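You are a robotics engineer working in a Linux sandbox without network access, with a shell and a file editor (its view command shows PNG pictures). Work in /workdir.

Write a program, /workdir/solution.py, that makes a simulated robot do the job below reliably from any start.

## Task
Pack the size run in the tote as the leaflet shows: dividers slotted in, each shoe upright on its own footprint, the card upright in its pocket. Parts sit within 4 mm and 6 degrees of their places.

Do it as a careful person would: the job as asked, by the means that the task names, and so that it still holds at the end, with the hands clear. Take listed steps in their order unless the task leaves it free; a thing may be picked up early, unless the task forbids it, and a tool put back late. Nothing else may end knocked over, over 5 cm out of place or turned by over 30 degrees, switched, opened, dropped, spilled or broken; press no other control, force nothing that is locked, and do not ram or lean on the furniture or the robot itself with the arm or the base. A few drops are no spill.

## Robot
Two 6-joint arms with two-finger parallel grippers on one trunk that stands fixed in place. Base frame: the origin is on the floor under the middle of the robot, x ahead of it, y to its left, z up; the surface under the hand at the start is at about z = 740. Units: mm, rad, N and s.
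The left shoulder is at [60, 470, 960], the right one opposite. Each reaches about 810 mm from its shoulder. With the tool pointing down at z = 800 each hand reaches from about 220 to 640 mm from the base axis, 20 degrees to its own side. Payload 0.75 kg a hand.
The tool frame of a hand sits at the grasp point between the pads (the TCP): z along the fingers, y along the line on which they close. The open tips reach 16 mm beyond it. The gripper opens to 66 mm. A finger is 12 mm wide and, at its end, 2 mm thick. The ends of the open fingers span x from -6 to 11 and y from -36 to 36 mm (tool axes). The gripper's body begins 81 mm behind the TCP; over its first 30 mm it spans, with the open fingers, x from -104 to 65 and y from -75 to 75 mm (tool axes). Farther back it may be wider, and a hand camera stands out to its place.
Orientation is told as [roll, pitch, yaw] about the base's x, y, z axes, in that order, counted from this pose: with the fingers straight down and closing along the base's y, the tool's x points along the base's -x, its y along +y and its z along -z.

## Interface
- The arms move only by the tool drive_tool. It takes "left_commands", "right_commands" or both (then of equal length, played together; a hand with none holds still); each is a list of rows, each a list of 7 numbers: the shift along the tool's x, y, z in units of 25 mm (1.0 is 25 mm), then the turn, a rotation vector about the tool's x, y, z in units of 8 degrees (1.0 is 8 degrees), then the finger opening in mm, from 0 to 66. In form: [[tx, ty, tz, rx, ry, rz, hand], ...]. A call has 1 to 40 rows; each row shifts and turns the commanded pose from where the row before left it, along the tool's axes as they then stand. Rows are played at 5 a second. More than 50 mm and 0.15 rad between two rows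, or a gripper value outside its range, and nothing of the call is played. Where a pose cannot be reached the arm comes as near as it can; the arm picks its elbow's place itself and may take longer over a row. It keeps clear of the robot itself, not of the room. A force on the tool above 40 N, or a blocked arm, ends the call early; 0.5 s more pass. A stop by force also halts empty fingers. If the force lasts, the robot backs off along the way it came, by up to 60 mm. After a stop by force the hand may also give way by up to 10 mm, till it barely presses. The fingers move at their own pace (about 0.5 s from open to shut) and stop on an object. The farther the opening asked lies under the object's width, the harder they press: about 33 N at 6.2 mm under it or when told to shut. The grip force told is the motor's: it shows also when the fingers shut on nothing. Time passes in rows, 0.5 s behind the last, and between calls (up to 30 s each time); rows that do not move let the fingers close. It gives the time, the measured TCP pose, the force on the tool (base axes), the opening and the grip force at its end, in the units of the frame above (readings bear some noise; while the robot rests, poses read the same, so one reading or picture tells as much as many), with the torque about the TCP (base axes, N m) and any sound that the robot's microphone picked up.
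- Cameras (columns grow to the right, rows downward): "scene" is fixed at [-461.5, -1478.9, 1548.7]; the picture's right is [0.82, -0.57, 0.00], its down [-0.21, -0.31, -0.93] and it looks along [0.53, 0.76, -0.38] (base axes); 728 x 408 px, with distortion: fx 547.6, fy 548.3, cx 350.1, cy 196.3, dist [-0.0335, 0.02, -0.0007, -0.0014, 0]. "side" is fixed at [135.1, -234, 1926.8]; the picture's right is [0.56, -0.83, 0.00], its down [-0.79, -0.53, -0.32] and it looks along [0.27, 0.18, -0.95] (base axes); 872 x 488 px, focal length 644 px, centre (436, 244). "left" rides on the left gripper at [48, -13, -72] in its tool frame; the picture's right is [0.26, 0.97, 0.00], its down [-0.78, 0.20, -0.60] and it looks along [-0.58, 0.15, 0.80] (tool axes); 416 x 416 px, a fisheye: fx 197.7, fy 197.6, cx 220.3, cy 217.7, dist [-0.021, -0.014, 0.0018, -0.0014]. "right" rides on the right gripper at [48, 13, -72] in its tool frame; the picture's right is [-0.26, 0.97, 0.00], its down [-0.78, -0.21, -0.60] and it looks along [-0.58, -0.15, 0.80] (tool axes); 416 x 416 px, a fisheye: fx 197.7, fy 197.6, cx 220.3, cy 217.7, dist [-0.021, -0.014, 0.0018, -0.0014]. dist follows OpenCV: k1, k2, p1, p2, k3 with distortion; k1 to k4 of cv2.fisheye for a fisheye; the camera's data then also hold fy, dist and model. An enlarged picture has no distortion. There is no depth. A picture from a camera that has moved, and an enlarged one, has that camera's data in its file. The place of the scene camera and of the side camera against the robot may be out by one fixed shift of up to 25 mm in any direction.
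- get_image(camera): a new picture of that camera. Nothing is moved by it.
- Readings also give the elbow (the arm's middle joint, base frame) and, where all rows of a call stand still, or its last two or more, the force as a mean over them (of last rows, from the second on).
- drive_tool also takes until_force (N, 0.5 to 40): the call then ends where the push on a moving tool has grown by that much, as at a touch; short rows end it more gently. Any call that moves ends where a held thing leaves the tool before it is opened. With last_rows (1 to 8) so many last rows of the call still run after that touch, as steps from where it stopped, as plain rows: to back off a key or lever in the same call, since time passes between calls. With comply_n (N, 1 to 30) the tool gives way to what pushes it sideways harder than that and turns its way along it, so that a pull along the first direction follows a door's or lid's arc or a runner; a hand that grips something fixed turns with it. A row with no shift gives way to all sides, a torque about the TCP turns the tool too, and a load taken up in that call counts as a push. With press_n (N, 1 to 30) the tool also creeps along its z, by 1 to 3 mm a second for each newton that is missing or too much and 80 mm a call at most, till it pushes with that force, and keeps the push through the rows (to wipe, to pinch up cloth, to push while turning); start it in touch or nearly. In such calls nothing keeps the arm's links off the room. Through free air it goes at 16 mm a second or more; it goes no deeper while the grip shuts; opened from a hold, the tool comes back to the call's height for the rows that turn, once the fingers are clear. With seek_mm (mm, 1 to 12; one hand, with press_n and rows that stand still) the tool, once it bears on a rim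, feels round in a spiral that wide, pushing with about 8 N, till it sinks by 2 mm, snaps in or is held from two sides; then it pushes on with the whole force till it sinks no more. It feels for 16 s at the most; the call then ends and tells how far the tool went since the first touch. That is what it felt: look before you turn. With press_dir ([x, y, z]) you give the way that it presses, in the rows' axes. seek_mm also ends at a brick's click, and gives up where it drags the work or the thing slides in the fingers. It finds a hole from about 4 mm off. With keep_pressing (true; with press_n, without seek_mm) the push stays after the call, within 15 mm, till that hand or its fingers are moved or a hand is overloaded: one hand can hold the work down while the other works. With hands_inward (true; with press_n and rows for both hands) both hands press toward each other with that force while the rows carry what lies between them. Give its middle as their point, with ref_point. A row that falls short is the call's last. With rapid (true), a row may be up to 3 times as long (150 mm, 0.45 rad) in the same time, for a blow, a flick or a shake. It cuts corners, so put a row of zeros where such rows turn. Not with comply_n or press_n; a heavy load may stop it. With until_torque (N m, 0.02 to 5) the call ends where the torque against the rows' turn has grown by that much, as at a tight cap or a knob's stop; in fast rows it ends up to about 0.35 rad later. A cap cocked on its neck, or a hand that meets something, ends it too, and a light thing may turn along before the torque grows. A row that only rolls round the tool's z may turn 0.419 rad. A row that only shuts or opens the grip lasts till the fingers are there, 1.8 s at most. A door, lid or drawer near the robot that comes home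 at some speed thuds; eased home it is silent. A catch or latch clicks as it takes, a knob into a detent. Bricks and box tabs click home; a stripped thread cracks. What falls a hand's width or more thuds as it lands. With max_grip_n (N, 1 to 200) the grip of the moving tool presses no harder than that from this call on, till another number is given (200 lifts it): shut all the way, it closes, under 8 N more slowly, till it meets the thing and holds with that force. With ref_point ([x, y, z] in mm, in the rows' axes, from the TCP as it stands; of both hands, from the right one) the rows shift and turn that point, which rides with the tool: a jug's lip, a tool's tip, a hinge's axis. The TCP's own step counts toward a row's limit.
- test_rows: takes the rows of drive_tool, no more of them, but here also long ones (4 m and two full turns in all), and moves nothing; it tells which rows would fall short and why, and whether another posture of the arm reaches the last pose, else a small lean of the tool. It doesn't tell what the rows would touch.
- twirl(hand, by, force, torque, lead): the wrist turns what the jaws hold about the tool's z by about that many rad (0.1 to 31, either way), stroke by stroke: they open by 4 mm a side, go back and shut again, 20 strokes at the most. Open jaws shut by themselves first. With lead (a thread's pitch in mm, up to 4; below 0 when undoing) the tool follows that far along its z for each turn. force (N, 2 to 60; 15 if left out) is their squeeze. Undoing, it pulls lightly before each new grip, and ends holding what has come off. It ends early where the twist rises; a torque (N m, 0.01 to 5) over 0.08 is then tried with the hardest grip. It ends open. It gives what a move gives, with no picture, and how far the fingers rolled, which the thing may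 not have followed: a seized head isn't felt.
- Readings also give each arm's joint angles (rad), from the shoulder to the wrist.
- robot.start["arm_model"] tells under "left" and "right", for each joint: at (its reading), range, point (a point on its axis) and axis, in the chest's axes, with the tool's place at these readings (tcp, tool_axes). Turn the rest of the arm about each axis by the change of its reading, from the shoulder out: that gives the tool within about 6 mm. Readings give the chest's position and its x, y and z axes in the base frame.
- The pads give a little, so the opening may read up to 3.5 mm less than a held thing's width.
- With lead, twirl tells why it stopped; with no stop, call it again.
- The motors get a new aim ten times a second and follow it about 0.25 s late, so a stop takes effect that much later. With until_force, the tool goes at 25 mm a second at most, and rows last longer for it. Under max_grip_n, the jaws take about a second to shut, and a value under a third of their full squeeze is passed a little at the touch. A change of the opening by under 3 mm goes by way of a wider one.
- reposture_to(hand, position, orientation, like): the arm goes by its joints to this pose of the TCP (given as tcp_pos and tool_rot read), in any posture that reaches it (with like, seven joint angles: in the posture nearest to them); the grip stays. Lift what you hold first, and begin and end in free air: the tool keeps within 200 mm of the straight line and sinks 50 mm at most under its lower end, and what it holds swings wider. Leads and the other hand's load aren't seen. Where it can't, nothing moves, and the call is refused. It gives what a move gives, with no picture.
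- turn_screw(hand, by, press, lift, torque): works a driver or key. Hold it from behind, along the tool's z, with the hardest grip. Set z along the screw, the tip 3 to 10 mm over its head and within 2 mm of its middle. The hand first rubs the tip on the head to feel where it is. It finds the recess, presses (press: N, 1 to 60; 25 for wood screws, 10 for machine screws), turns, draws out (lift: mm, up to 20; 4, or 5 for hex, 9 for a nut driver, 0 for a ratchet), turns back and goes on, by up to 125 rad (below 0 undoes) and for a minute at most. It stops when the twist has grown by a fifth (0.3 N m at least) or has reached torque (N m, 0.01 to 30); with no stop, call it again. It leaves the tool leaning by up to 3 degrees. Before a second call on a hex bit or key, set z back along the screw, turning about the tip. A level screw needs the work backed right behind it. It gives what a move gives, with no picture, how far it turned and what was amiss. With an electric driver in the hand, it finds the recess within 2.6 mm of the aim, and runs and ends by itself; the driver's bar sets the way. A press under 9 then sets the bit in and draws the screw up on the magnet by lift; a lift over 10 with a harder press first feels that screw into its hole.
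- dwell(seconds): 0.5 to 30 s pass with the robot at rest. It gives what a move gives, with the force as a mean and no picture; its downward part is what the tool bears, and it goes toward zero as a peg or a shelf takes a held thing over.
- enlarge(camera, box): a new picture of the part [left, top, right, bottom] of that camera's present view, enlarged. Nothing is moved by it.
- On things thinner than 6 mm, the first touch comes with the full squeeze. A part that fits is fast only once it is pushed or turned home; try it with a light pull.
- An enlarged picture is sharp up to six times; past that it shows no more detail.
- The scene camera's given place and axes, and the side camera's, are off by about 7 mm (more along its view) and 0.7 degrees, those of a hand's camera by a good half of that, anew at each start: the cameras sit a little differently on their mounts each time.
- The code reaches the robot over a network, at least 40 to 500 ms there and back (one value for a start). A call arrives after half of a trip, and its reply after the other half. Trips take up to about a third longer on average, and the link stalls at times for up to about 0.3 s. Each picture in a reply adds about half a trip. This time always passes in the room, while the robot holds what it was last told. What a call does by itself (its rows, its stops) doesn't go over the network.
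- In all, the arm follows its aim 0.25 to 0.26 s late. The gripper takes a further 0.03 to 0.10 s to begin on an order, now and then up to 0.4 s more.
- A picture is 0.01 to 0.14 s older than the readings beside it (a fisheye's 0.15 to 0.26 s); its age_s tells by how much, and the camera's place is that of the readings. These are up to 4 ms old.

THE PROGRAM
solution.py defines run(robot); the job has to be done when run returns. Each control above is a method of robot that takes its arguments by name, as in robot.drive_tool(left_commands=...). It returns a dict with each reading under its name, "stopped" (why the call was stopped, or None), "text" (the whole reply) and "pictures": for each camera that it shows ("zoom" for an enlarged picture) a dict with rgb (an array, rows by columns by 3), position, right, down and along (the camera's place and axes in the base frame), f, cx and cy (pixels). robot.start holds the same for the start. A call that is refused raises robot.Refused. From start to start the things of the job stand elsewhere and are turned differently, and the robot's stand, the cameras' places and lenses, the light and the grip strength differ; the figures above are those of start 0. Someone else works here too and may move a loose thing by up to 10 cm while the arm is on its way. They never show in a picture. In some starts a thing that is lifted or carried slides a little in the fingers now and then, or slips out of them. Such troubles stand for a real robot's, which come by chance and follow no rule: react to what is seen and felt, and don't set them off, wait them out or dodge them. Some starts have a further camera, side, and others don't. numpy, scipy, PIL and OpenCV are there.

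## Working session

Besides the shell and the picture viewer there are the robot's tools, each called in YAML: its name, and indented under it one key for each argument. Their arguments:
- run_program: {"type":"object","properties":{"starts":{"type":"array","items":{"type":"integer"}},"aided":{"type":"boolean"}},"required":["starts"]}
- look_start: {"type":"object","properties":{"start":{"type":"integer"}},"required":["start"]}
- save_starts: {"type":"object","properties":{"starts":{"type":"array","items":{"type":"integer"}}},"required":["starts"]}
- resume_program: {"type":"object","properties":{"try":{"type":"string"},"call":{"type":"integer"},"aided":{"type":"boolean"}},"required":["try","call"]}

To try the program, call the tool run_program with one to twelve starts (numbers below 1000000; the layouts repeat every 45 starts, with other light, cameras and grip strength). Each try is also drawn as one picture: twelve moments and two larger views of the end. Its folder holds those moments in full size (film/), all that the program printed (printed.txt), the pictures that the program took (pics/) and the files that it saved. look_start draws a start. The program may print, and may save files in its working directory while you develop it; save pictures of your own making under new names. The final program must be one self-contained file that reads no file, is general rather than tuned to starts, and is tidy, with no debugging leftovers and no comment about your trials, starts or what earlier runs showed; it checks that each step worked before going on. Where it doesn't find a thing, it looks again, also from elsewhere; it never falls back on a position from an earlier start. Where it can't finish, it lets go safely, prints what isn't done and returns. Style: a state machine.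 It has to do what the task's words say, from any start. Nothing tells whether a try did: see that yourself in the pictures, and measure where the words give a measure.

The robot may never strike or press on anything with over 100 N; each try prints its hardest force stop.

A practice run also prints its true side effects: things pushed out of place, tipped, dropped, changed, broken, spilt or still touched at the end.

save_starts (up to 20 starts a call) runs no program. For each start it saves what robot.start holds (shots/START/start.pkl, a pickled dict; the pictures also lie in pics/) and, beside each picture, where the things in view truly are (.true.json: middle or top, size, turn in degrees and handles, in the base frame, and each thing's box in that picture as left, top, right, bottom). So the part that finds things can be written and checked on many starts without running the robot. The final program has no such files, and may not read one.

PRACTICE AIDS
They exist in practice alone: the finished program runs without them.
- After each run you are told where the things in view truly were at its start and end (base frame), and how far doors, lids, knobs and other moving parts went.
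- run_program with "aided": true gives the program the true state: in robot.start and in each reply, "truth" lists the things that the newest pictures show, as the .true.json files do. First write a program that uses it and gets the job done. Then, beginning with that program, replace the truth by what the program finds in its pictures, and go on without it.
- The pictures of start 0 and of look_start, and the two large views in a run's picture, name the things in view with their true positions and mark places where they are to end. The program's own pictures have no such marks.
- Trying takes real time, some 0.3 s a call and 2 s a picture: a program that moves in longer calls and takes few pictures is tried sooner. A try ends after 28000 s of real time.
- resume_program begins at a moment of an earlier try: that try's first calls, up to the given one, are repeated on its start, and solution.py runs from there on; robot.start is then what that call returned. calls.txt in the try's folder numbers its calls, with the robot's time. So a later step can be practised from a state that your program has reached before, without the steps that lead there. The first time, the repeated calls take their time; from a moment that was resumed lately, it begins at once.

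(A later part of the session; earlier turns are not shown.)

```bash
cd /workdir; cat dev/src/70_plan.py
```

```text
# ---------------------------------------------------------------- planning

BACK_OFF = shift(z=-55)                     # of a hand from a board that the other one holds
LEG_COST = 2.5                              # of one more regrasp, against the costs of awkward grasps
FINGER_ROOM = box(-45, 5, -50, 50, 0, 60, ANY)      # round a shoe that is yet to be taken
PEDESTAL = loft([[(128 * np.cos(angle), 128 * np.sin(angle), z) for angle in np.arange(0, 360, 15) * DEG]
                 for z in (-220, -20)], ANY)        # under a shoulder; the robot keeps its hands out of it
WORKTOP = np.array([(-220, -630), (195, 630)])      # the part of the table on which shoes may be put down
# Where the largest shoe can be held when it has fallen. Each is x, y, z; the slope and the roll of the hold;
# its width and its cost; and the middle and the range of its pitches.
SHOE_HOLDS = [
    (-20, 0, 46, 0, 0, 48, 0, 30, 60),      # across the collar,
    (-44, 0, 32, 0, 0, 49, 1, 90, 90),      # the heel,
    (-22, 0, 12, 0, 0, 52, 1, 180, 60),     # the waist
    (60, 0, 16, 0, 0, 54, 3, -90, 90),      # and the toe;
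    (48, 9, 22, 10, 90, 38, 1, 0, 45),      # from the sole to the top;
    (27, 7, 27, 10, 90, 50, 1.5, 0, 45),
    (-43, 17, 30, 0, 90, 55, 2, 0, 45),
    (62, 7, 20, 5, 90, 30, 3.5, 0, 45),
    (-28, 20.5, 49, 0, 0, 7, 2.2, 0, 30)]   # by a side wall
# A grasp: the tool's pose in the part's frame and the gap between the fingers as they meet the part; the same
# when the part has settled in them; and a cost.
GRASP = [("pose", float, (4, 4)), ("span", float), ("held", float, (4, 4)), ("width", float), ("cost", float)]
FINGER_POINTS = np.vstack([FINGER.cloud(25), FINGER.cloud(3)[FINGER.cloud(3)[:, 2] > -25]])
HAND_POINTS = np.vstack([FINGER_POINTS, apply(MIRROR, FINGER_POINTS), PALM.cloud(25)])


def hand_cloud(gap):
    """Points on the hand, for one gap between the fingers or for each of many."""
    sides = np.repeat((0.5, -0.5, 0), [len(FINGER_POINTS)] * 2 + [len(PALM.cloud(25))])
    return HAND_POINTS + np.multiply.outer(gap, sides)[..., None] * (0, 1, 0)


def grasp_table(holds, flip_cost=0):
    """Grasps for these holds: each a pose with z toward the hand, a width, a cost, and costs by pitch and by roll."""
    rows = []
    for spot, width, cost, pitches, rolls in holds:
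        for pitch, roll, flip in itertools.product(pitches, rolls, (0, 1)):
            pose = spot @ turn_y(-pitch * DEG) @ turn_x(roll * DEG) @ DOWN @ turn_z(flip * np.pi) @ FINGERTIPS
            rows.append((pose, width, pose, width, cost + pitches[pitch] + rolls[roll] + flip * flip_cost))
    return np.rec.array(rows, GRASP)


def varied(grasps, mesh):
    """The grasps, also begun askew or off centre, for where there is little room."""
    rows = []
    for grasp, roll in itertools.product(grasps, range(-39, 40, 13)):
        pose = grasp.pose @ inverse(FINGERTIPS) @ turn_x(roll * DEG) @ FINGERTIPS
        x, y, z = apply(inverse(pose), mesh.cloud(4)).T
        y = y[(z < 16) & (np.abs(x - 3) < 10 - 0.3 * z) & (np.abs(y) < 0.7 * grasp.width + 8)]
        if np.ptp(y) < OPEN - 3 and (abs(roll) < 30 or grasp.width < 10):
            cost = grasp.cost + abs(roll) / 9 + abs(np.ptp(y) - grasp.width) / 5
            rows += [(pose @ shift(y=(y.min() + y.max()) / 2 + offset), np.ptp(y), grasp.held, grasp.width,
                      cost + abs(offset) / 2) for offset in (0, -3, 3)]
    return np.rec.array(rows, GRASP)


def tumbled(pose):
    return lean(pose) > 7 * DEG or pose[2, 3] > FLOOR + 6


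class Part(Body):
    """A thing to be packed; its place is given in the tote. It keeps its failed legs, and where it was put down."""

    def __init__(self, name, mesh, material, place):
        super().__init__(mesh)
        self.name, self.material, self.place, self.half = name, material, place, mesh.points[:, 0].max()
        self.packed, self.placings, self.failures, self.stops = False, 0, [], []
        self.stand = self.lost_at = None

    @property
    def fallen(self):
        return isinstance(self, Shoe) and self.pose is not None and tumbled(self.pose)


class Board(Part):
    """A divider or the card. It fits either way round, and waits in a slot of a stand."""

    turns, drops = (np.eye(4), turn_z(np.pi)), (0,)
    play = spread((1, 1, 3), (0.3, 1, 0.3))

    def __init__(self, name, mesh, material, place, depth, stand, slot):
        super().__init__(name, mesh, material, place)
        self.stand, self.slot = stand, shift(0, slot * RACK_PITCH, STAND_FLOOR)
        offsets = [x for x in (0, 14, 26, 45, 70, 100) if x < self.half and (x or mesh is not LONG_DIVIDER)]
        pitches = {pitch: (pitch / 40) ** 2 for pitch in range(-60, 61, 10)}
        thickness = np.ptp(mesh.points[:, 1])
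        self.grasps = grasp_table([(shift(x, 0, BOARD_HEIGHT - depth), thickness, (x / 60) ** 2, pitches, {0: 0})
                                   for x in sorted({*offsets, *(-x for x in offsets)})])

    def error(self, tote):
        """0 if both its lower corners are down in their slots, else infinite."""
        corners = apply(inverse(tote.pose @ self.place) @ self.pose, [(self.half, 0, 0), (-self.half, 0, 0)])
        seated = np.abs(corners[:, 1]).max() < 4 and corners[:, 2].max() < 3 + self.half / 42
        return 0 if seated and lean(self.pose) < 6 * DEG else np.inf


class Shoe(Part):
    """Where slanting fingers have no room in a cell, they let go one of the drops over its floor."""

    turns, drops = (np.eye(4),), (0, 3, 6, 10)
    play = spread((4, 4, 0.3), (0.2, 0.2, 3))

    def __init__(self, index):
        colour, scale = index // 2, SHOE_SCALES[index // 2]
        name = f"{('left', 'right')[index % 2]} {('pink', 'yellow', 'green', 'red')[colour]} shoe"
        super().__init__(name, SHOES[index], colour, cell(index) @ shift(-0.5))
        rolls = {roll: (roll / 7) ** 2 for roll in range(-12, 13, 4)}
        by_collar = [(shift(min(-20, 0.4 * pitch - 12) * scale, 0, 62 * scale - depth), 48 * scale, cost,
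                      {pitch: (pitch / (30 if pitch > 0 else 18)) ** 2}, rolls)
                     for depth, cost in ((13, 0), (9, 0.5), (6, 1.4)) for pitch in range(-40, 56, 5)]
        by_wall = [(shift((pitch / 5 - 30) * scale, y * scale, 49 * scale), 7 * scale, 3.5,
                    {pitch: (pitch / 18) ** 2}, {0: 0}) for y in (-20.5, 20.5) for pitch in range(-20, 41, 10)]
        self.grasps = grasp_table(by_collar + by_wall, 0.45)
        self.rescue_grasps = grasp_table(
            [(shift(x * scale, side * y * scale, z * scale) @ turn_y(slope * DEG) @ turn_x(-side * roll * DEG),
              width * scale, cost, {middle + by: (by / reach) ** 2 for by in range(-reach, reach + 1, 15)}, {0: 0})
             for x, y, z, slope, roll, width, cost, middle, reach in SHOE_HOLDS for side in {1, -1 if y else 1}])

    def touching_down(self, pose):
        """The pose in which the shoe, turned like this one, all but touches the table at the origin."""
        return frame(pose[:3, :3], UP * (2 - (self.mesh.points @ pose[2, :3]).min()))

    def error(self, tote):
        """How far it is from its place, as a share of what the task allows."""
        return (apart(level(tote.pose @ self.place), level(self.pose)) / (4, 6)).max() if not self.fallen else np.inf


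class Leg:
    """An arm takes a part by a grasp and brings it to a goal, given in the tote; with a taker, to the other hand."""

    def __init__(self, part, arm, grasp, margin, goal):
        self.part, self.arm, self.grasp, self.goal = part, arm, grasp, goal
        self.opening = min(grasp.span + margin, OPEN)
        self.taker = self.source = self.stand = None
        self.tries = 0


class Planner:
    """Finds the cheapest way for a part from where it is to its place, among these obstacles."""

    def __init__(self, bench, part, obstacles, rescue=False):
        self.bench, self.part, self.obstacles = bench, part, obstacles
        self.grasps = varied(part.rescue_grasps, part.mesh) if rescue else part.grasps
        pedestals = [Body(PEDESTAL, arm.shoulder) for arm in bench.arms]
        self.relief = Relief(obstacles + bench.surroundings() + pedestals, 0)
        self.goals = [(bench.tote.pose @ part.place @ turn @ shift(z=drop), drop / 2.5)
                      for turn in part.turns for drop in part.drops]
        self.costs = np.array([self.grasps.cost + LEG_COST] * 2)
        for leg in part.failures:
            difference = (((self.grasps.pose - leg.grasp.pose) / (0.6, 0.6, 0.6, 20)) ** 2).sum((1, 2))
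            self.costs[bench.arms.index(leg.arm)] += 1.5 * np.exp(-difference)

    def tools(self, pose):
        """Per grasp: the tool as it takes the part from where it is, or as it holds it at any other pose."""
        return pose @ (self.grasps.pose if pose is self.part.pose else self.grasps.held)

    def effort(self, pose):
        """Per arm and grasp: what it costs to take the part from this pose, or to leave it there."""
        tools = np.array([shift(), shift(z=CRUISE + 4)])[:, None] @ self.tools(pose)
        slant = 1 + tools[0, :, 2, 2]
        grounded = (tools[0, :, 2, :3] @ PALM.points.T).min(1) + tools[0, :, 2, 3] < 4
        strain = np.array([arm.strain(tools).max(0) for arm in self.bench.arms]) + 5 * slant * self.part.fallen
        return np.float32(np.where(grounded | (slant > 0.57), np.inf, strain + self.costs / 2))

    def keep(self, choice):
        self.grasps, self.costs = self.grasps[choice], self.costs[:, choice]

    def in_cell(self, pose):
        return self.bench.in_tote(pose) and not self.part.fallen

    def crowding(self, pose):
        """Per grasp: 0 if the fingers have room to open with the part at this pose, 1 if barely, else infinite.

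        To take a part, they may also wedge their way in where only their tips have room, at a high cost.
        """
        tools, room, least = self.tools(pose), {}, np.inf
        for margin in (0, 6) if self.in_cell(pose) else (0, 6, 11, 17, 24):
            hand = hand_cloud(np.minimum(self.grasps.span + margin, OPEN + 4))
            points = hand @ tools[:, :3, :3].transpose(0, 2, 1) + tools[:, None, :3, 3]
            room[margin] = least = np.minimum(least, points[..., 2] - self.relief.under(points))
        tips = room[6][:, HAND_POINTS[:, 2] > 10].min(1) > 2
        lack = np.where(tips & (pose is self.part.pose), np.maximum(-room[6].min(1), 0), np.inf)
        narrow = room[0 if self.in_cell(pose) else 11]
        return np.select([least.min(1) > 0, narrow.min(1) > 0, lack < 20], [0, 1, 3 + lack / 2], np.inf)

    def leg(self, arm, grasp, source, goal):
        crowding = 0 if source is None else 2 if self.in_cell(source) else self.crowding(source)[grasp]
        return Leg(self.part, self.bench.arms[arm], self.grasps[grasp], {0: 21, 1: 10}.get(crowding, 8),
                   inverse(self.bench.tote.pose) @ goal)

    def table_spots(self):
        """Poses on the table at which a shoe can be put down for a regrasp, and has not been yet."""
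        rooms = [Body(FINGER_ROOM, body.pose) for body in self.obstacles if isinstance(body, Shoe) and not body.packed]
        relief, spots = Relief(self.obstacles + rooms, 12), {}
        places = itertools.product(range(150, -181, -30), range(615, 214, -20), (1, -1))
        for (x, y, side), yaw in itertools.product(places, range(0, 360, 30)):
            pose = shift(x, self.bench.tote.pose[1, 3] + y * side) @ turn_z(yaw * DEG)
            points = apply(pose, self.part.mesh.points)[:, :2]
            if (points == np.clip(points, *WORKTOP)).all() and not relief.under(points).any():
                spots[x // 90, y // 80, side, yaw] = pose
        return [pose for pose in spots.values() if all(apart(pose, stop).max() > 15 for stop in self.part.stops)]

    def empty_cells(self):
        cells = [self.bench.tote.pose @ cell(index) for index in range(8)]
        return [pose for pose in cells if self.relief.under(apply(pose, SHOES[0].points)).max() < 2 * FLOOR]

    def by_relays(self, spots, ends=None):
        """The cost and the first leg of the best way via these spots.

        The ends are other goals. Each has one cost, or a cost per arm and grasp for taking the part on from there.
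        """
        ends = ends or self.goals
        poses, count = [self.part.pose] + spots + [pose for pose, _ in ends], 1 + len(spots)
        effort, checked = np.array([self.effort(pose) for pose in poses]), set()
        while True:
            remaining = np.float32([np.inf] * count + [(again + cost).min() if np.ndim(cost) else cost
                                                       for (_, cost), again in zip(ends, effort[count:])])
            for _ in range(3):
                onward = effort + remaining[:, None, None]
                total = effort[:count] + onward.min(0)
                remaining[1:count] = total[1:].min((1, 2))
            if total[0].min() == np.inf:
                return np.inf, None
            stops, grasps = [0], []
            while stops[-1] < count:
                grasps.append(divmod(total[stops[-1]].argmin(), len(self.grasps)))
                stops.append(onward[:, grasps[-1][0], grasps[-1][1]].argmin())
            if checked.issuperset(stops):
                return total[0].min(), self.leg(*grasps[0], poses[0], poses[stops[1]])
            for stop in set(stops) - checked:
                effort[stop] += self.crowding(poses[stop])
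            checked.update(stops)

    def by_hand_over(self, limit):
        """The cost and the leg of the best way through the air from hand to hand, if it is under the limit."""
        take, *leave = (self.effort(pose) + self.crowding(pose) + self.costs / 2 + LEG_COST / 4
                        for pose in [self.part.pose] + [goal for goal, _ in self.goals])
        ways = sorted((take[giver, first] + leave[goal][1 - giver, second], giver, first, second, goal)
                      for giver, first in np.argwhere(take < limit) for goal in range(len(leave))
                      for second in np.flatnonzero(leave[goal][1 - giver] < limit))
        hand, grasps = hand_cloud(24), self.grasps.pose
        tree = cKDTree(hand)
        for cost, giver, first, second, goal in itertools.takewhile(lambda way: way[0] < limit, ways):
            if tree.query(apply(inverse(grasps[first]) @ grasps[second], hand), distance_upper_bound=20)[0].min() > 20:
                taker = self.leg(1 - giver, second, None, self.goals[goal][0])
                meeting = self.meeting(self.bench.arms[giver], grasps[first], taker)
                if meeting is not None:
                    leg = self.leg(giver, first, self.part.pose, meeting)
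                    leg.taker = taker
                    return cost, leg
        return np.inf, None

    def meeting(self, giver, grasp, taker):
        """A pose in the air at which both hands can hold the part, or None."""
        middle = self.bench.chest[:3, 3]
        relief = Relief(self.obstacles + self.bench.surroundings(), 14)
        found = []
        for x, y, z, yaw in itertools.product((300, 380), (0, -70, 70), (130, 190), range(0, 360, 30)):
            pose = shift(middle[0] + x, middle[1] + y, z) @ turn_z(yaw * DEG)
            holds = [(giver, pose @ grasp), (taker.arm, pose @ taker.grasp.pose)]
            if all(arm.reaches(np.array([tool, tool @ BACK_OFF])).all() for arm, tool in holds):
                joints = np.array([arm.nearest(tool) for arm, tool in holds])
                found.append((((joints - (0, 0, 1.5, 0, 1.2, 0)) ** 2 @ (1, 1, 1, 1, 1, 0.3)).sum(), pose, joints))
        for _, pose, joints in sorted(found, key=lambda entry: entry[0])[:12]:
            one, two = (cloud(arm.limbs(angles)[2:4], 15) for arm, angles in zip((giver, taker.arm), joints))
            if cKDTree(one).query(two)[0].min() > 24 and relief.clearance(np.vstack([one, two])) > 20:
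                return pose
        return None

    def best(self):
        direct = self.by_relays([])
        if direct[0] < 2.4 * LEG_COST:
            return direct
        if isinstance(self.part, Shoe):
            return self.by_relays(self.table_spots() + self.empty_cells())
        return min(direct, self.by_hand_over(direct[0]), key=lambda way: way[0])

    def rescue(self):
        """The leg that sets a fallen or remote shoe on a free spot: to settle on its sole, or else on its side."""
        self.keep(self.effort(self.part.pose).min(0) < np.inf)
        if not len(self.grasps):
            return None
        taking = (self.effort(self.part.pose) + self.costs / 2).min(0) + self.crowding(self.part.pose)
        self.keep(np.argsort(taking)[:100])
        spots, cramped, home = self.table_spots(), Relief(self.obstacles, 45), self.part.place[1, 3]
        spots = [(spot, abs(spot[1, 3]) / 300 + max(-np.sign(spot[1, 3]) * home / 30, 0)
                  + 1.5 * cramped.under(apply(spot, self.part.mesh.points)).any())
                 for spot in spots[::len(spots) // 400 + 1]]
        ends = []
        for roll, pitch in [*itertools.product((0, -15, 15, -29, 29, -38, 38), (0, -22, 22)),
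                            *itertools.product((95, -95, 125, -125), (0,))]:
            attitude = self.part.touching_down(turn_y(pitch * DEG) @ turn_x(roll * DEG))
            cost = min((roll / 15) ** 2, abs(roll) / 5) + (pitch / 15) ** 2
            ends += [(spot @ attitude, cost + more) for spot, more in spots]
        cost, leg = self.by_relays([], ends)
        LOG('  righting', self.part.name, round(float(cost), 1), len(spots))
        return leg

    def refuge(self, leg):
        """A free spot, away from the shoe's stops, on which the leg's arm can put it down as at the leg's goal."""
        def cost(pose):
            effort = (self.effort(pose) + self.crowding(pose))[self.bench.arms.index(leg.arm), 0]
            return effort + sum(apart(pose, stop)[0] < 100 for stop in self.part.stops) * LEG_COST

        self.grasps, self.costs = np.rec.array([tuple(leg.grasp)], GRASP), np.zeros((2, 1))
        return min((spot @ self.part.touching_down(leg.goal) for spot in self.table_spots()), key=cost)

    def stuck(self):
        """Whether the part stands on the table where no ordinary grasp can take it."""
        pose = self.part.pose
        return not self.bench.in_tote(pose) and (self.effort(pose) + self.crowding(pose)).min() == np.inf

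    def ahead_of(self, later):
        """The leg, if any, by which a shoe had better cross over now than when the later planner's time has come."""
        if_left = np.inf if self.bench.in_tote(self.part.pose) else later.best()[0]
        if if_left < 4 * LEG_COST:
            return None
        arrival = np.min([later.effort(goal) + later.crowding(goal) + cost for goal, cost in self.goals], 0)
        spots = self.table_spots()
        ends = [(spot, arrival) for spot in spots] + [(goal, cost + 6 * LEG_COST) for goal, cost in self.goals]
        cost, leg = self.by_relays(spots + self.empty_cells(), ends)
        LOG('  ahead', self.part.name, round(float(if_left), 1), round(float(cost), 1))
        return leg if cost < if_left - 0.5 else None


def next_leg(bench, waiting):
    """The leg to be done now, for the parts that are still to be packed, in their order; None if there is no way."""
    def planner(part, rescue=False):
        return Planner(bench, part, bench.standing(part), rescue)

    def in_turn(part):
        """A planner for the time when the parts before this one are packed."""
        earlier = waiting[:waiting.index(part)]
        return Planner(bench, part, bench.standing(part, *earlier)
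                       + [Body(other.mesh, bench.tote.pose @ other.place) for other in earlier])

    def legs(first, *rest):
        shoes = [part for part in rest if isinstance(first, Shoe) and isinstance(part, Shoe)
                 and part.pose is not None and 3 < part.error(bench.tote) < np.inf]
        yield from (planner(part, True).rescue() for part in waiting if part.fallen)
        yield from (planner(shoe).ahead_of(in_turn(shoe)) for shoe in shoes)
        yield from (planner(shoe, True).rescue() for shoe in shoes if in_turn(shoe).stuck())
        yield planner(first).best()[1]
        if isinstance(first, Shoe) and not bench.in_tote(first.pose):
            neighbours = [shoe for shoe in shoes if apart(shoe.pose, first.pose)[0] < 130]
            yield from (planner(shoe, True).rescue() for shoe in [first] + neighbours)

    return next(filter(None, legs(*waiting)), None)
```

```bash
cd /workdir; grep -nE "plan 0|ahead|righting|TROUBLE" runs/040_start146/log.txt | cut -c1-220 | head -120; cat dev/t43.py; cat dev/t44.py
```

```text
71:117 228s plan 0 right divider [left at [-26.   0.  42.] pitch 30 roll 0 flip 1 w 3/3/24 -> [-194.  121.  190.] [-120.    0.    0.] [right at [14.  0. 42.] pitch -40 roll 0 flip 1 w 3/3/24 -> [  0. -81.   4.] [180.   0
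140:191 323s plan 0 middle divider [left at [-100.    0.   42.] pitch 40 roll 0 flip 0 w 3/3/24 -> [-0.  0.  4.] [-0.  0.  0.] ] 
185:238 384s plan 0 left divider [left at [-26.   0.  42.] pitch 30 roll 0 flip 1 w 3/3/24 -> [ 0. 81.  4.] [-0.  0.  0.] ] 
235:290 446s plan 0 cross divider [left at [-100.    0.   44.] pitch 40 roll 0 flip 1 w 3/3/24 -> [0. 0. 4.] [-90.   0.   0.] ] 
301:357 532s   ahead left yellow shoe 11.7 10.2 
302:357 532s plan 0 left yellow shoe [left at [-18.   0.  42.] pitch 15 roll 0 flip 0 w 43/43/64 -> [-86.  40.   4.] [0. 0. 0.] ] 
346:403 597s   ahead right pink shoe inf inf 
347:403 597s   ahead left yellow shoe inf 6.3 
348:403 597s plan 0 left yellow shoe [right at [-18.   0.  42.] pitch 15 roll 0 flip 0 w 43/43/51 -> [   1. -595.    0.] [0. 0. 0.] ] 
376:437 648s   ahead left green shoe inf 15.4 
377:437 648s plan 0 left green shoe [right at [-19.   0.  46.] pitch 20 roll 0 flip 0 w 45/45/66 -> [-86.  40.   4.] [-0.  0.  0.] ] 
420:481 709s   ahead right pink shoe inf inf 
421:481 709s   ahead left green shoe inf 13.2 
422:481 709s plan 0 left green shoe [left at [-19.   0.  46.] pitch 20 roll 0 flip 0 w 45/45/53 -> [ 89. 415.   0.] [30.  0.  0.] ] 
451:516 762s   ahead right green shoe 19.8 19.8 
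452:516 762s   ahead right red shoe inf 14.7 
453:516 762s plan 0 right red shoe [left at [-20.   0.  49.] pitch -10 roll 0 flip 0 w 48/48/66 -> [ -2. 575.   0.] [0. 0. 0.] ] 
481:549 818s   ahead right green shoe 19.8 19.8 
482:549 818s   ahead right red shoe inf 11.8 
483:549 818s plan 0 right red shoe [left at [-20.   0.  49.] pitch 25 roll 0 flip 0 w 48/48/66 -> [-86.  40.   4.] [0. 0. 0.] ] 
529:597 887s   ahead right pink shoe inf inf 
530:597 887s   ahead right green shoe 19.8 19.8 
531:597 887s   ahead right red shoe inf 8.1 
532:597 887s plan 0 right red shoe [right at [-20.   0.  49.] pitch 25 roll 0 flip 0 w 48/48/56 -> [ -30. -255.    0.] [-30.   0.   0.] ] 
563:634 952s   ahead right green shoe 19.8 19.8 
564:634 952s plan 0 left pink shoe [right at [-17.   0.  39.] pitch 15 roll 0 flip 0 w 40/40/61 -> [-86.  40.   4.] [-0.  0.  0.] ] 
604:676 1023s   ahead right green shoe 19.8 19.8 
605:676 1023s plan 0 left pink shoe [left at [-17.   0.  43.] pitch 20 roll 0 flip 0 w 40/40/48 -> [-87. 122.   4.] [-0.  0.  0.] ] 
647:720 1095s   ahead right green shoe inf 26.8 
648:720 1095s plan 0 right green shoe [right at [-19.   0.  46.] pitch -15 roll 0 flip 1 w 45/45/66 -> [   3. -395.    0.] [-60.   0.   0.] ] 
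678:755 1149s   ahead right green shoe inf 22.8 
679:755 1149s plan 0 right green shoe [right at [-19.   0.  46.] pitch 20 roll 0 flip 0 w 45/45/66 -> [-86.  40.   4.] [0. 0. 0.] ] 
721:797 1216s   ahead right green shoe inf inf 
722:797 1216s   righting right pink shoe 5.2 227 
723:797 1216s plan 0 right pink shoe [right at [-17.  -0.  38.] pitch 30 roll 0 flip 0 w 40/41/62 -> [-149. -335.    0.] [0. 0. 0.] ] 
757:838 1287s   ahead right green shoe inf inf 
758:838 1287s   righting right pink shoe 5.2 226 
759:838 1287s plan 0 right pink shoe [right at [-17.  -0.  38.] pitch 30 roll 0 flip 1 w 40/41/62 -> [-149. -335.    0.] [150.   0.   0.] ] 
793:879 1359s   ahead right green shoe inf inf 
794:879 1359s   righting right pink shoe 5.2 225 
795:879 1359s plan 0 right pink shoe [right at [-17.  -0.  38.] pitch 30 roll 0 flip 0 w 40/41/62 -> [-149. -335.    0.] [-30.   0.   0.] ] 
829:920 1431s   ahead right green shoe inf inf 
830:920 1431s   righting right pink shoe 5.2 224 
831:920 1431s plan 0 right pink shoe [right at [-17.  -0.  38.] pitch 30 roll 0 flip 0 w 40/41/62 -> [-179. -335.    0.] [90.  0.  0.] ] 
864:959 1499s   ahead right green shoe inf inf 
865:959 1499s   righting right pink shoe 5.2 223 
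866:959 1499s plan 0 right pink shoe [right at [-17.  -0.  38.] pitch 30 roll 0 flip 0 w 40/41/62 -> [-149. -335.    0.] [120.   0.   0.] ] 
897:997 1558s   ahead right green shoe inf inf 
898:997 1558s   righting right pink shoe 5.2 222 
899:997 1558s plan 0 right pink shoe [right at [-17.  -0.  38.] pitch 30 roll 0 flip 0 w 40/41/62 -> [-179. -335.    0.] [-90.   0.   0.] ] 
931:1036 1627s   ahead right green shoe inf inf 
932:1036 1627s   righting right pink shoe 5.2 221 
933:1036 1627s plan 0 right pink shoe [right at [-17.  -0.  38.] pitch 30 roll 0 flip 0 w 40/41/62 -> [-149. -335.    0.] [-60.   0.   0.] ] 
964:1074 1684s   ahead right green shoe inf inf 
965:1074 1684s   righting right pink shoe 5.2 220 
966:1074 1684s plan 0 right pink shoe [right at [-17.  -0.  38.] pitch 30 roll 0 flip 1 w 40/41/62 -> [-149. -335.    0.] [-180.    0.    0.] ] 
1002:1116 1760s   ahead right green shoe inf inf 
1003:1116 1760s   righting right pink shoe 5.3 219 
1004:1116 1760s plan 0 right pink shoe [right at [-17.  -0.  38.] pitch 30 roll 0 flip 1 w 40/41/62 -> [-149. -355.    0.] [30.  0.  0.] ] 
1037:1155 1825s   ahead right green shoe inf inf 
1038:1155 1825s   righting right pink shoe 5.5 218 
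1039:1155 1825s plan 0 right pink shoe [right at [-17.  -0.  38.] pitch 30 roll 0 flip 0 w 40/41/62 -> [-149. -415.    0.] [30.  0.  0.] ] 
1072:1194 1895s   ahead right green shoe inf inf 
1073:1194 1895s   righting right pink shoe 5.5 217 
1074:1194 1895s plan 0 right pink shoe [right at [-17.  -0.  38.] pitch 30 roll 0 flip 0 w 40/41/62 -> [-149. -415.    0.] [-150.    0.    0.] ] 
1108:1235 1969s   ahead right green shoe inf inf 
1109:1235 1969s   righting right pink shoe 5.5 216 
1110:1235 1969s plan 0 right pink shoe [right at [-17.  -0.  38.] pitch 30 roll 0 flip 0 w 40/41/62 -> [-149. -415.    0.] [60.  0.  0.] ] 
1144:1276 2045s   ahead right green shoe inf inf 
1145:1276 2045s   righting right pink shoe 5.5 215 
1146:1276 2045s plan 0 right pink shoe [right at [-17.  -0.  38.] pitch 30 roll 0 flip 1 w 40/41/62 -> [-149. -415.    0.] [-120.    0.    0.] ] 
1179:1315 2118s   ahead right green shoe inf inf 
1180:1315 2118s   righting right pink shoe 5.5 214 
1181:1315 2118s plan 0 right pink shoe [right at [-17.  -0.  38.] pitch 30 roll 0 flip 0 w 40/41/62 -> [-179. -415.    0.] [90.  0.  0.] ] 
1215:1356 2193s   ahead right green shoe inf inf 
1216:1356 2193s   righting right pink shoe 5.5 213 
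1217:1356 2193s plan 0 right pink shoe [right at [-17.  -0.  38.] pitch 30 roll 0 flip 0 w 40/41/62 -> [-179. -415.    0.] [-90.   0.   0.] ] 
1257:1403 2267s   ahead right green shoe inf inf 
1258:1403 2267s   righting right pink shoe 6.4 212 
1259:1403 2267s plan 0 right pink shoe [right at [-17.  -0.  38.] pitch 30 roll 0 flip 0 w 40/41/62 -> [ 120. -235.    0.] [30.  0.  0.] ] 
1292:1442 2330s   ahead right green shoe inf 19.4 
1293:1442 2330s plan 0 right green shoe [left at [-19.   0.  46.] pitch 20 roll 0 flip 0 w 45/45/53 -> [ 89. 575.   0.] [-30.   0.   0.] ] 
1321:1476 2378s   ahead right green shoe inf 22.9 
1322:1476 2378s plan 0 right green shoe [left at [-19.   0.  46.] pitch 20 roll 0 flip 0 w 45/45/66 -> [-86.  40.   4.] [-0.  0.  0.] ] 
1368:1524 2439s   ahead right green shoe inf 19.8 
1369:1524 2439s plan 0 right green shoe [left at [-19.   0.  50.] pitch 25 roll 0 flip 0 w 45/45/53 -> [ 88. 516.   0.] [30.  0.  0.] ] 
1396:1557 2485s   ahead right green shoe 15.8 18.4 
1397:1557 2485s plan 0 right pink shoe [right at [-17.   0.  43.] pitch 25 roll 0 flip 0 w 40/40/61 -> [-87.  40.   4.] [-0.  0.  0.] ] 
1439:1601 2551s   ahead right green shoe inf inf 
1440:1601 2551s plan 0 left yellow shoe [right at [-18.   0.  42.] pitch 5 roll 0 flip 0 w 43/43/64 -> [-87. -40.   4.] [0. 0. 0.] ] 
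1454:1617 2585s TROUBLE the right arm was stopped: stopped in row 9 (right hand): the held thing left the tool; the commanded pose is now the measured one  
1463:1627 2599s   ahead right green shoe inf inf 
1464:1627 2599s plan 0 left yellow shoe [right at [-18.   0.  42.] pitch 5 roll 0 flip 0 w 43/43/64 -> [-87. -40.   4.] [0. 0. 0.] ] 
1510:1674 2673s   ahead right green shoe inf inf 
1511:1674 2673s plan 0 right yellow shoe [right at [-18.   0.  49.] pitch -15 roll 0 flip 0 w 43/43/64 -> [ -87. -122.    4.] [-0.  0.  0.] ] 
1551:1717 2744s   ahead right green shoe 15.8 18.4 
1552:1717 2744s plan 0 right yellow shoe [right at [-18.   0.  42.] pitch 0 roll -4 flip 0 w 43/43/51 -> [ -87. -122.    4.] [-0.  0.  0.] ] 
1594:1760 2810s   ahead right green shoe inf inf 
1595:1760 2810s plan 0 left green shoe [left at [-19.   0.  53.] pitch 40 roll 4 flip 0 w 45/45/66 -> [ 86. 122.   4.] [-0.  0.  0.] ] 
1640:1808 2879s plan 0 right green shoe [left at [-19.   0.  53.] pitch 55 roll -12 flip 0 w 45/45/66 -> [86. 41. 14.] [-0.  0.  0.] ] 
1685:1857 2942s plan 0 left red shoe [right at [-20.   0.  56.] pitch 40 roll 0 flip 0 w 48/48/66 -> [ 86. -40.   4.] [0. 0. 0.] ] 
1724:1899 3010s plan 0 right red shoe [right at [-20.   0.  53.] pitch 30 roll -4 flip 0 w 48/48/66 -> [  86. -122.    4.] [-0.  0.  0.] ] 
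1766:1943 3067s plan 0 card [left at [ 0.  0. 50.] pitch -20 roll 0 flip 0 w 2/2/22 -> [-177.    0.   30.] [90.  0.  0.] ] 
from dry import *
job=snap(sys.argv[1],int(sys.argv[2])); b=job.bench
for a in b.arms: a.robot=types.SimpleNamespace(Refused=KeyError)
st=job.plan
try:
    while st and st.__name__!='check': st=st()
    print('fine',OUT[-1])
except NoWay as e:
    print(st.__name__,e,OUT[-1]); leg=job.leg; arm=leg.arm
    tool=job.goal@inverse(arm.hold) if arm.load else leg.part.pose@leg.grasp.pose
    for h in (60,90,105,123,153):
        j=arm.nearest(shift(z=h)@tool); P=cloud(arm.limbs(j,OPEN)[:4]+arm.carried(j),15)
        print(h,arm.allows(j),j,[round(float(Relief([s],10).clearance(P))) for s in b.surroundings()],np.hypot(*(P-arm.shoulder[:3,3])[:,:2].T).min().round())
from dry import *
job=snap(sys.argv[1],int(sys.argv[2])); b=job.bench
for a in b.arms: a.robot=types.SimpleNamespace(Refused=KeyError)
n=[int(sys.argv[3])]; _h=Job.hover
def hover(s):
    print('hover',DESCRIBE(s.leg)); n[0]-=1
    if n[0]>=0: raise NoWay('test')
    _h(s)
    if n[0]<-2: raise SystemExit
Job.hover=hover; Job.begin=lambda s:s.plan
job.run()
```

```bash
cd /workdir; cat dev/dry.py; cat dev/build.sh; cat dev/log.py
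```

```text
# dry run of the state machine without pictures: finds planning and routing dead ends.  dry.py MODE SEED0 N starts...
from dbg import *
import dbg, io, contextlib as cl
OUT=[]
dbg.LOG=lambda *a,**k: OUT.append(' '.join(map(str,a)).strip()) if a[0].strip() in('plan 0','TROUBLE','ahead','righting','cost','clear') else None
dbg.SAVE=lambda j:None; dbg.TRUE=lambda *a:''
import traceback; dbg.traceback=traceback
TOTES={1:(441,0),6:(441,-50),10:(441,-150),12:(491,0),20:(441,-100),22:(541,-50),25:(491,-50),37:(541,50),38:(541,-50),40:(541,50),42:(491,0)}
ERRS=pickle.load(open('/workdir/dev/errs.pkl','rb')); ST=pickle.load(open('/workdir/shots/0/start.pkl','rb'))
def follow(s,path,opening=None,pace=40,rest=0):
    s.opening=s.opening if opening is None else opening
    s.gap=s.opening if s.opening else getattr(s,'_w',0)
    for j in path:
        over=np.abs(j-np.clip(j,*s.limits)).max()
        if over>0.08: OUT.append(f'WARN joint limit {s.side} {j}'); break
    if len(path): s.readings=path[-1]-s.errors[6:12]
Arm.follow=follow
_slide=Arm.slide
def slide(s,*tools,**k):
    _slide(s,*tools,**k); d=apart(s.tool,tools[-1])[0]
    if d>2 and tools[-1][2,3]<100: OUT.append(f'WARN short {s.side} {d:.0f} at {tools[-1][:3,3]}')
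Arm.slide=slide
_seize=Arm.seize
def seize(s,part,pose,grasp): s._w=grasp.width; _seize(s,part,pose,grasp)
Arm.seize=seize
Arm.look=lambda s,p=None: types.SimpleNamespace(pose=s.tool@s.mount)
Arm.take_command=lambda s:setattr(s,"adrift",False)
Bench.tie=Bench.follow_tote=lambda *a:None
Job.refit=lambda *a:np.zeros(2); Job.review=lambda *a:True; Job.measure_load=lambda *a:np.zeros(2)
Job.measure_placed=lambda s,p,v:p.error(s.bench.tote)
Job.calibrate=lambda s:(setattr(s,'calibrated',True),s.plan)[1]
def forget(s,t):
    if t in s.shoes and t.fallen and lean(t.pose)<1: t.pose=level(t.pose)
Job.forget=forget; Job.survey=lambda s:s.plan; Job.inspect=lambda s:s.finish
_rec=Job.recover
def recover(s): return s.finish if 'no way to move' in OUT[-1] else _rec(s)
Job.recover=recover
def shove(job,thing,rng):
    g=job.group(thing); rel=Relief(job.bench.standing(*g)+job.bench.surroundings(),4)
    for _ in range(200):
        a=rng.uniform(0,7); p=shift(*rng.uniform(30,100)*np.array([np.cos(a),np.sin(a)]))@thing.pose@turn_z(rng.uniform(-.4,.4))
        P=cloud(moved(g,p),5)
        if not rel.under(P).any() and P[:,0].min()>-235 and P[:,0].max()<290 and np.abs(P[:,1]).max()<660: move(g,p); return
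def make(s,seed,mode=''):
    rng=np.random.default_rng([s,seed]); job=Job(types.SimpleNamespace(start=ST,Refused=KeyError)); Y=layout(s)
    o=np.r_[TOTES.get(s) or Y['grooved tote'][0]['centre'][:2],740]+(3.5,0,0)
    for a,(sh,e) in zip(job.bench.arms,ERRS[rng.integers(len(ERRS))]): a.errors=np.r_[np.zeros(6),e[6:]]; a.rough_shoulder=shift(*-o)@sh; a.force=np.zeros(3)
    T=sum([Y[n][::rng.choice([1,-1])] for n in ('pink shoe','yellow shoe','green shoe','red shoe')],[])
    for sh,t in zip(job.shoes,T): sh.pose=shift(*(t['centre']-o)[:2])@turn_z((t['yaw']+90)*DEG)
    for b,k in zip(job.stands,('white divider','size run card')):
        t=Y[k][0]; b.pose=shift(*(t['centre']-o)[:2])@turn_z(t['yaw']*DEG)@shift(0,-54*('white' in k))
    for p in job.parts:
        if p.stand: p.pose=p.stand.pose@p.slot
    if 's' in mode:
        for i in rng.choice(8,3,replace=False): shove(job,job.shoes[i],rng)
    if 'c' in mode: shove(job,job.stands[1],rng)
    if 'r' in mode: shove(job,job.stands[0],rng)
    if 'b' in mode:
        job.parts=job.dividers+[job.card]
    if 'd' in mode:
        for p in job.dividers: p.pose,p.packed,p.stand=p.place,True,None
    return job
def dry(s,seed,mode,verbose=False):
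    job=make(s,seed,mode); OUT.clear(); t=time.time(); f=io.StringIO()
    with cl.redirect_stdout(f): job.run()
    bad=[o for o in OUT if o.startswith(('TROUBLE','WARN'))]
    if verbose: print('\n'.join(OUT))
    print(s,seed,'legs',sum(o.startswith('plan 0') for o in OUT),f'{time.time()-t:.0f}s','' if not job.waiting else 'FAIL',{b[:90]:bad.count(b) for b in bad[:30]} or '',flush=True)
    return job
if __name__=='__main__':
    mode,s0,n=sys.argv[1],int(sys.argv[2]),int(sys.argv[3])
    for s in map(int,sys.argv[4:]):
        for seed in range(s0,s0+n): dry(s,seed,mode,'v' in mode)
#!/bin/bash
# build.sh [extra.py] : development build with logging;  build.sh final : without LOG lines
cd /workdir
if [ "$1" = final ]; then cat dev/src/*.py | grep -v '^ *\(LOG\|SAVE\)(' | sed -e :a -e '/^\n*$/{$d;N;ba' -e '}' > solution.py
else cat dev/src/*.py $1 dev/log.py > solution.py; fi
python3 -m py_compile solution.py && wc -l solution.py


# ---- development logging (not part of the final program)
import pickle, time, os, sys, traceback
np.set_printoptions(precision=2, suppress=True, linewidth=220)
_print=print
def print(*a,**k):
    if 'file' in k or a[0].startswith(('Not packed','The tote')) or 'Error' in a[0]: _print(*a,**k)
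_T0=time.time(); _N=[0]; _ST={'t':0,'calls':0,'truth':None}
_VI=View.__init__
def _vi(self,picture,pose,gains):
    _VI(self,picture,pose,gains); self.picture=picture; self.truth=_ST['truth']
View.__init__=_vi
def _meshname(m):
    for k,v in globals().items():
        if v is m: return k
    for i,v in enumerate(globals().get('SHOES',[])):
        if v is m: return f'SHOES[{i}]'
def _pk(bs): return [(_meshname(b.mesh),np.array(b.pose)) for b in bs]
def LOG(*a,view=None,views=(),bodies=(),others=()):
    tag=''
    views=[view] if view is not None else list(views)
    if views:
        os.makedirs('v',exist_ok=True); tag=f'[v{_N[0]}]'
        pickle.dump(dict(text=' '.join(map(str,a)),views=[dict(picture=v.picture,pose=v.pose,gains=v.gains,covers=_pk(v.covers),truth=v.truth) for v in views],bodies=_pk(bodies),others=_pk(others)),open(f'v/{_N[0]}.pkl','wb')); _N[0]+=1
    with open('log.txt','a') as f: print(f"{_ST['calls']} {_ST['t']:.0f}s",*a,tag,file=f)
class KeyboardError(BaseException): pass
class _Spy:
    def __init__(s,r): s.r=r; s.start=r.start; s.Refused=r.Refused; _ST['truth']=r.start.get('truth')
    def __getattr__(s,n):
        def f(**k):
            if os.path.exists('/workdir/dev/STOP') or os.path.exists('STOP'): raise KeyboardError('stop')
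            t=time.time(); r=getattr(s.r,n)(**k); _ST['calls']+=1; _ST['t']=r.get('t',_ST['t']); _ST['truth']=r.get('truth'); _ST['sim']=_ST.get('sim',0)+time.time()-t
            if r.get('truth'):
                with open('truth.pkl','ab') as g: pickle.dump((_ST['calls'],_ST['t'],n,r['truth']),g)
            extra=[l for l in r['text'].split('\n') if l and not l.startswith(('t:','left_','right_','chest','left joints','right joints','stops so far'))]
            if n not in('get_image','enlarge') and extra: LOG('   !',' | '.join(extra)[:260])
            return r
        return f
_run=run
def run(robot):
    try: _run(_Spy(robot))
    finally: LOG('END real',round(time.time()-_T0),'sim',round(_ST.get('sim',0)),'cpu',round(time.process_time()))
def DESCRIBE(leg):
    g=leg.grasp.pose@inverse(FINGERTIPS); z=g[:3,2]
    return f"[{leg.arm.side} at {g[:3,3].round()} pitch {np.arctan2(z[0],-z[2])/DEG:.0f} roll {np.arcsin(z[1])/DEG:.0f} flip {int(g[1,1]<0)} w {leg.grasp.width:.0f}/{leg.grasp.span:.0f}/{leg.opening:.0f} -> {leg.goal[:3,3].round()} {Rotation.from_matrix(leg.goal[:3,:3]).as_euler('ZYX',True).round()} {DESCRIBE(leg.taker) if leg.taker else ''}]"
def TRUE(job,part,pose):
    T=_ST['truth']
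    if not T: return ''
    for t in T:
        if 'tote' in t['name']: _ST['o']=np.array([t['centre'][0]+3.5,t['centre'][1],740])
    if 'o' not in _ST: return ''
    P=part.mesh.points; c=apply(pose,[0,0,P[:,2].max()/2 if isinstance(part,Board) else 37.5*P[:,2].max()/76.3])
    C=[t for t in T if t['name'].endswith(part.name.split()[-1])]
    if not C: return 'true?'
    t=min(C,key=lambda t:np.linalg.norm(t['centre']-_ST['o']-c))
    return f"est {c.round(1)} {heading(pose)/DEG:.1f} {lean(pose)/DEG:.1f} true {t['centre']-_ST['o']} {t['yaw']+90*('shoe' in t['name'])} {t['tilt']}"
class _P(pickle.Pickler):
    def persistent_id(s,o):
        if isinstance(o,_Spy): return 'robot'
        if isinstance(o,Mesh): return _meshname(o)
        if isinstance(o,type) and o.__name__ in globals() and globals()[o.__name__] is o and o.__module__==Job.__module__: return o.__name__
def SAVE(job):
    os.makedirs('s',exist_ok=True)
    with open(f"s/{_ST['calls']}.pkl",'wb') as f: _P(f).dump((job,_ST.get('o')))
def run(robot):
    spy=_Spy(robot)
    try:
        if robot.start.get('t',1)>0:
            name,call=[l.split() for l in open('/workdir/dev/resume.txt') if l.split()[0].split('_')[1]==os.getcwd().split('_')[-1]][0]
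            class U(pickle.Unpickler):
                def persistent_load(s,i): return spy if i=='robot' else eval(i)
            job,o=U(open(f'/workdir/runs/{name}/s/{call}.pkl','rb')).load(); _ST['calls']=int(call)
            if o is not None: _ST['o']=o
            Job.begin=lambda s:s.plan
            import types
            new=Job(types.SimpleNamespace(start=pickle.load(open('/workdir/shots/0/start.pkl','rb')),Refused=KeyError))
            for a,b in zip(job.parts+job.bench.arms+[job,job.bench],new.parts+new.bench.arms+[new,new.bench]):
                for k,v in vars(b).items():
                    if 'grasps' in k or k=='failures' or not hasattr(a,k): setattr(a,k,v)
            job.run()
        else: _run(spy)
    except (Exception,KeyboardError): LOG(traceback.format_exc()); print(traceback.format_exc()[-500:])
    finally: LOG('END real',round(time.time()-_T0),'sim',round(_ST.get('sim',0)),'cpu',round(time.process_time()))
```

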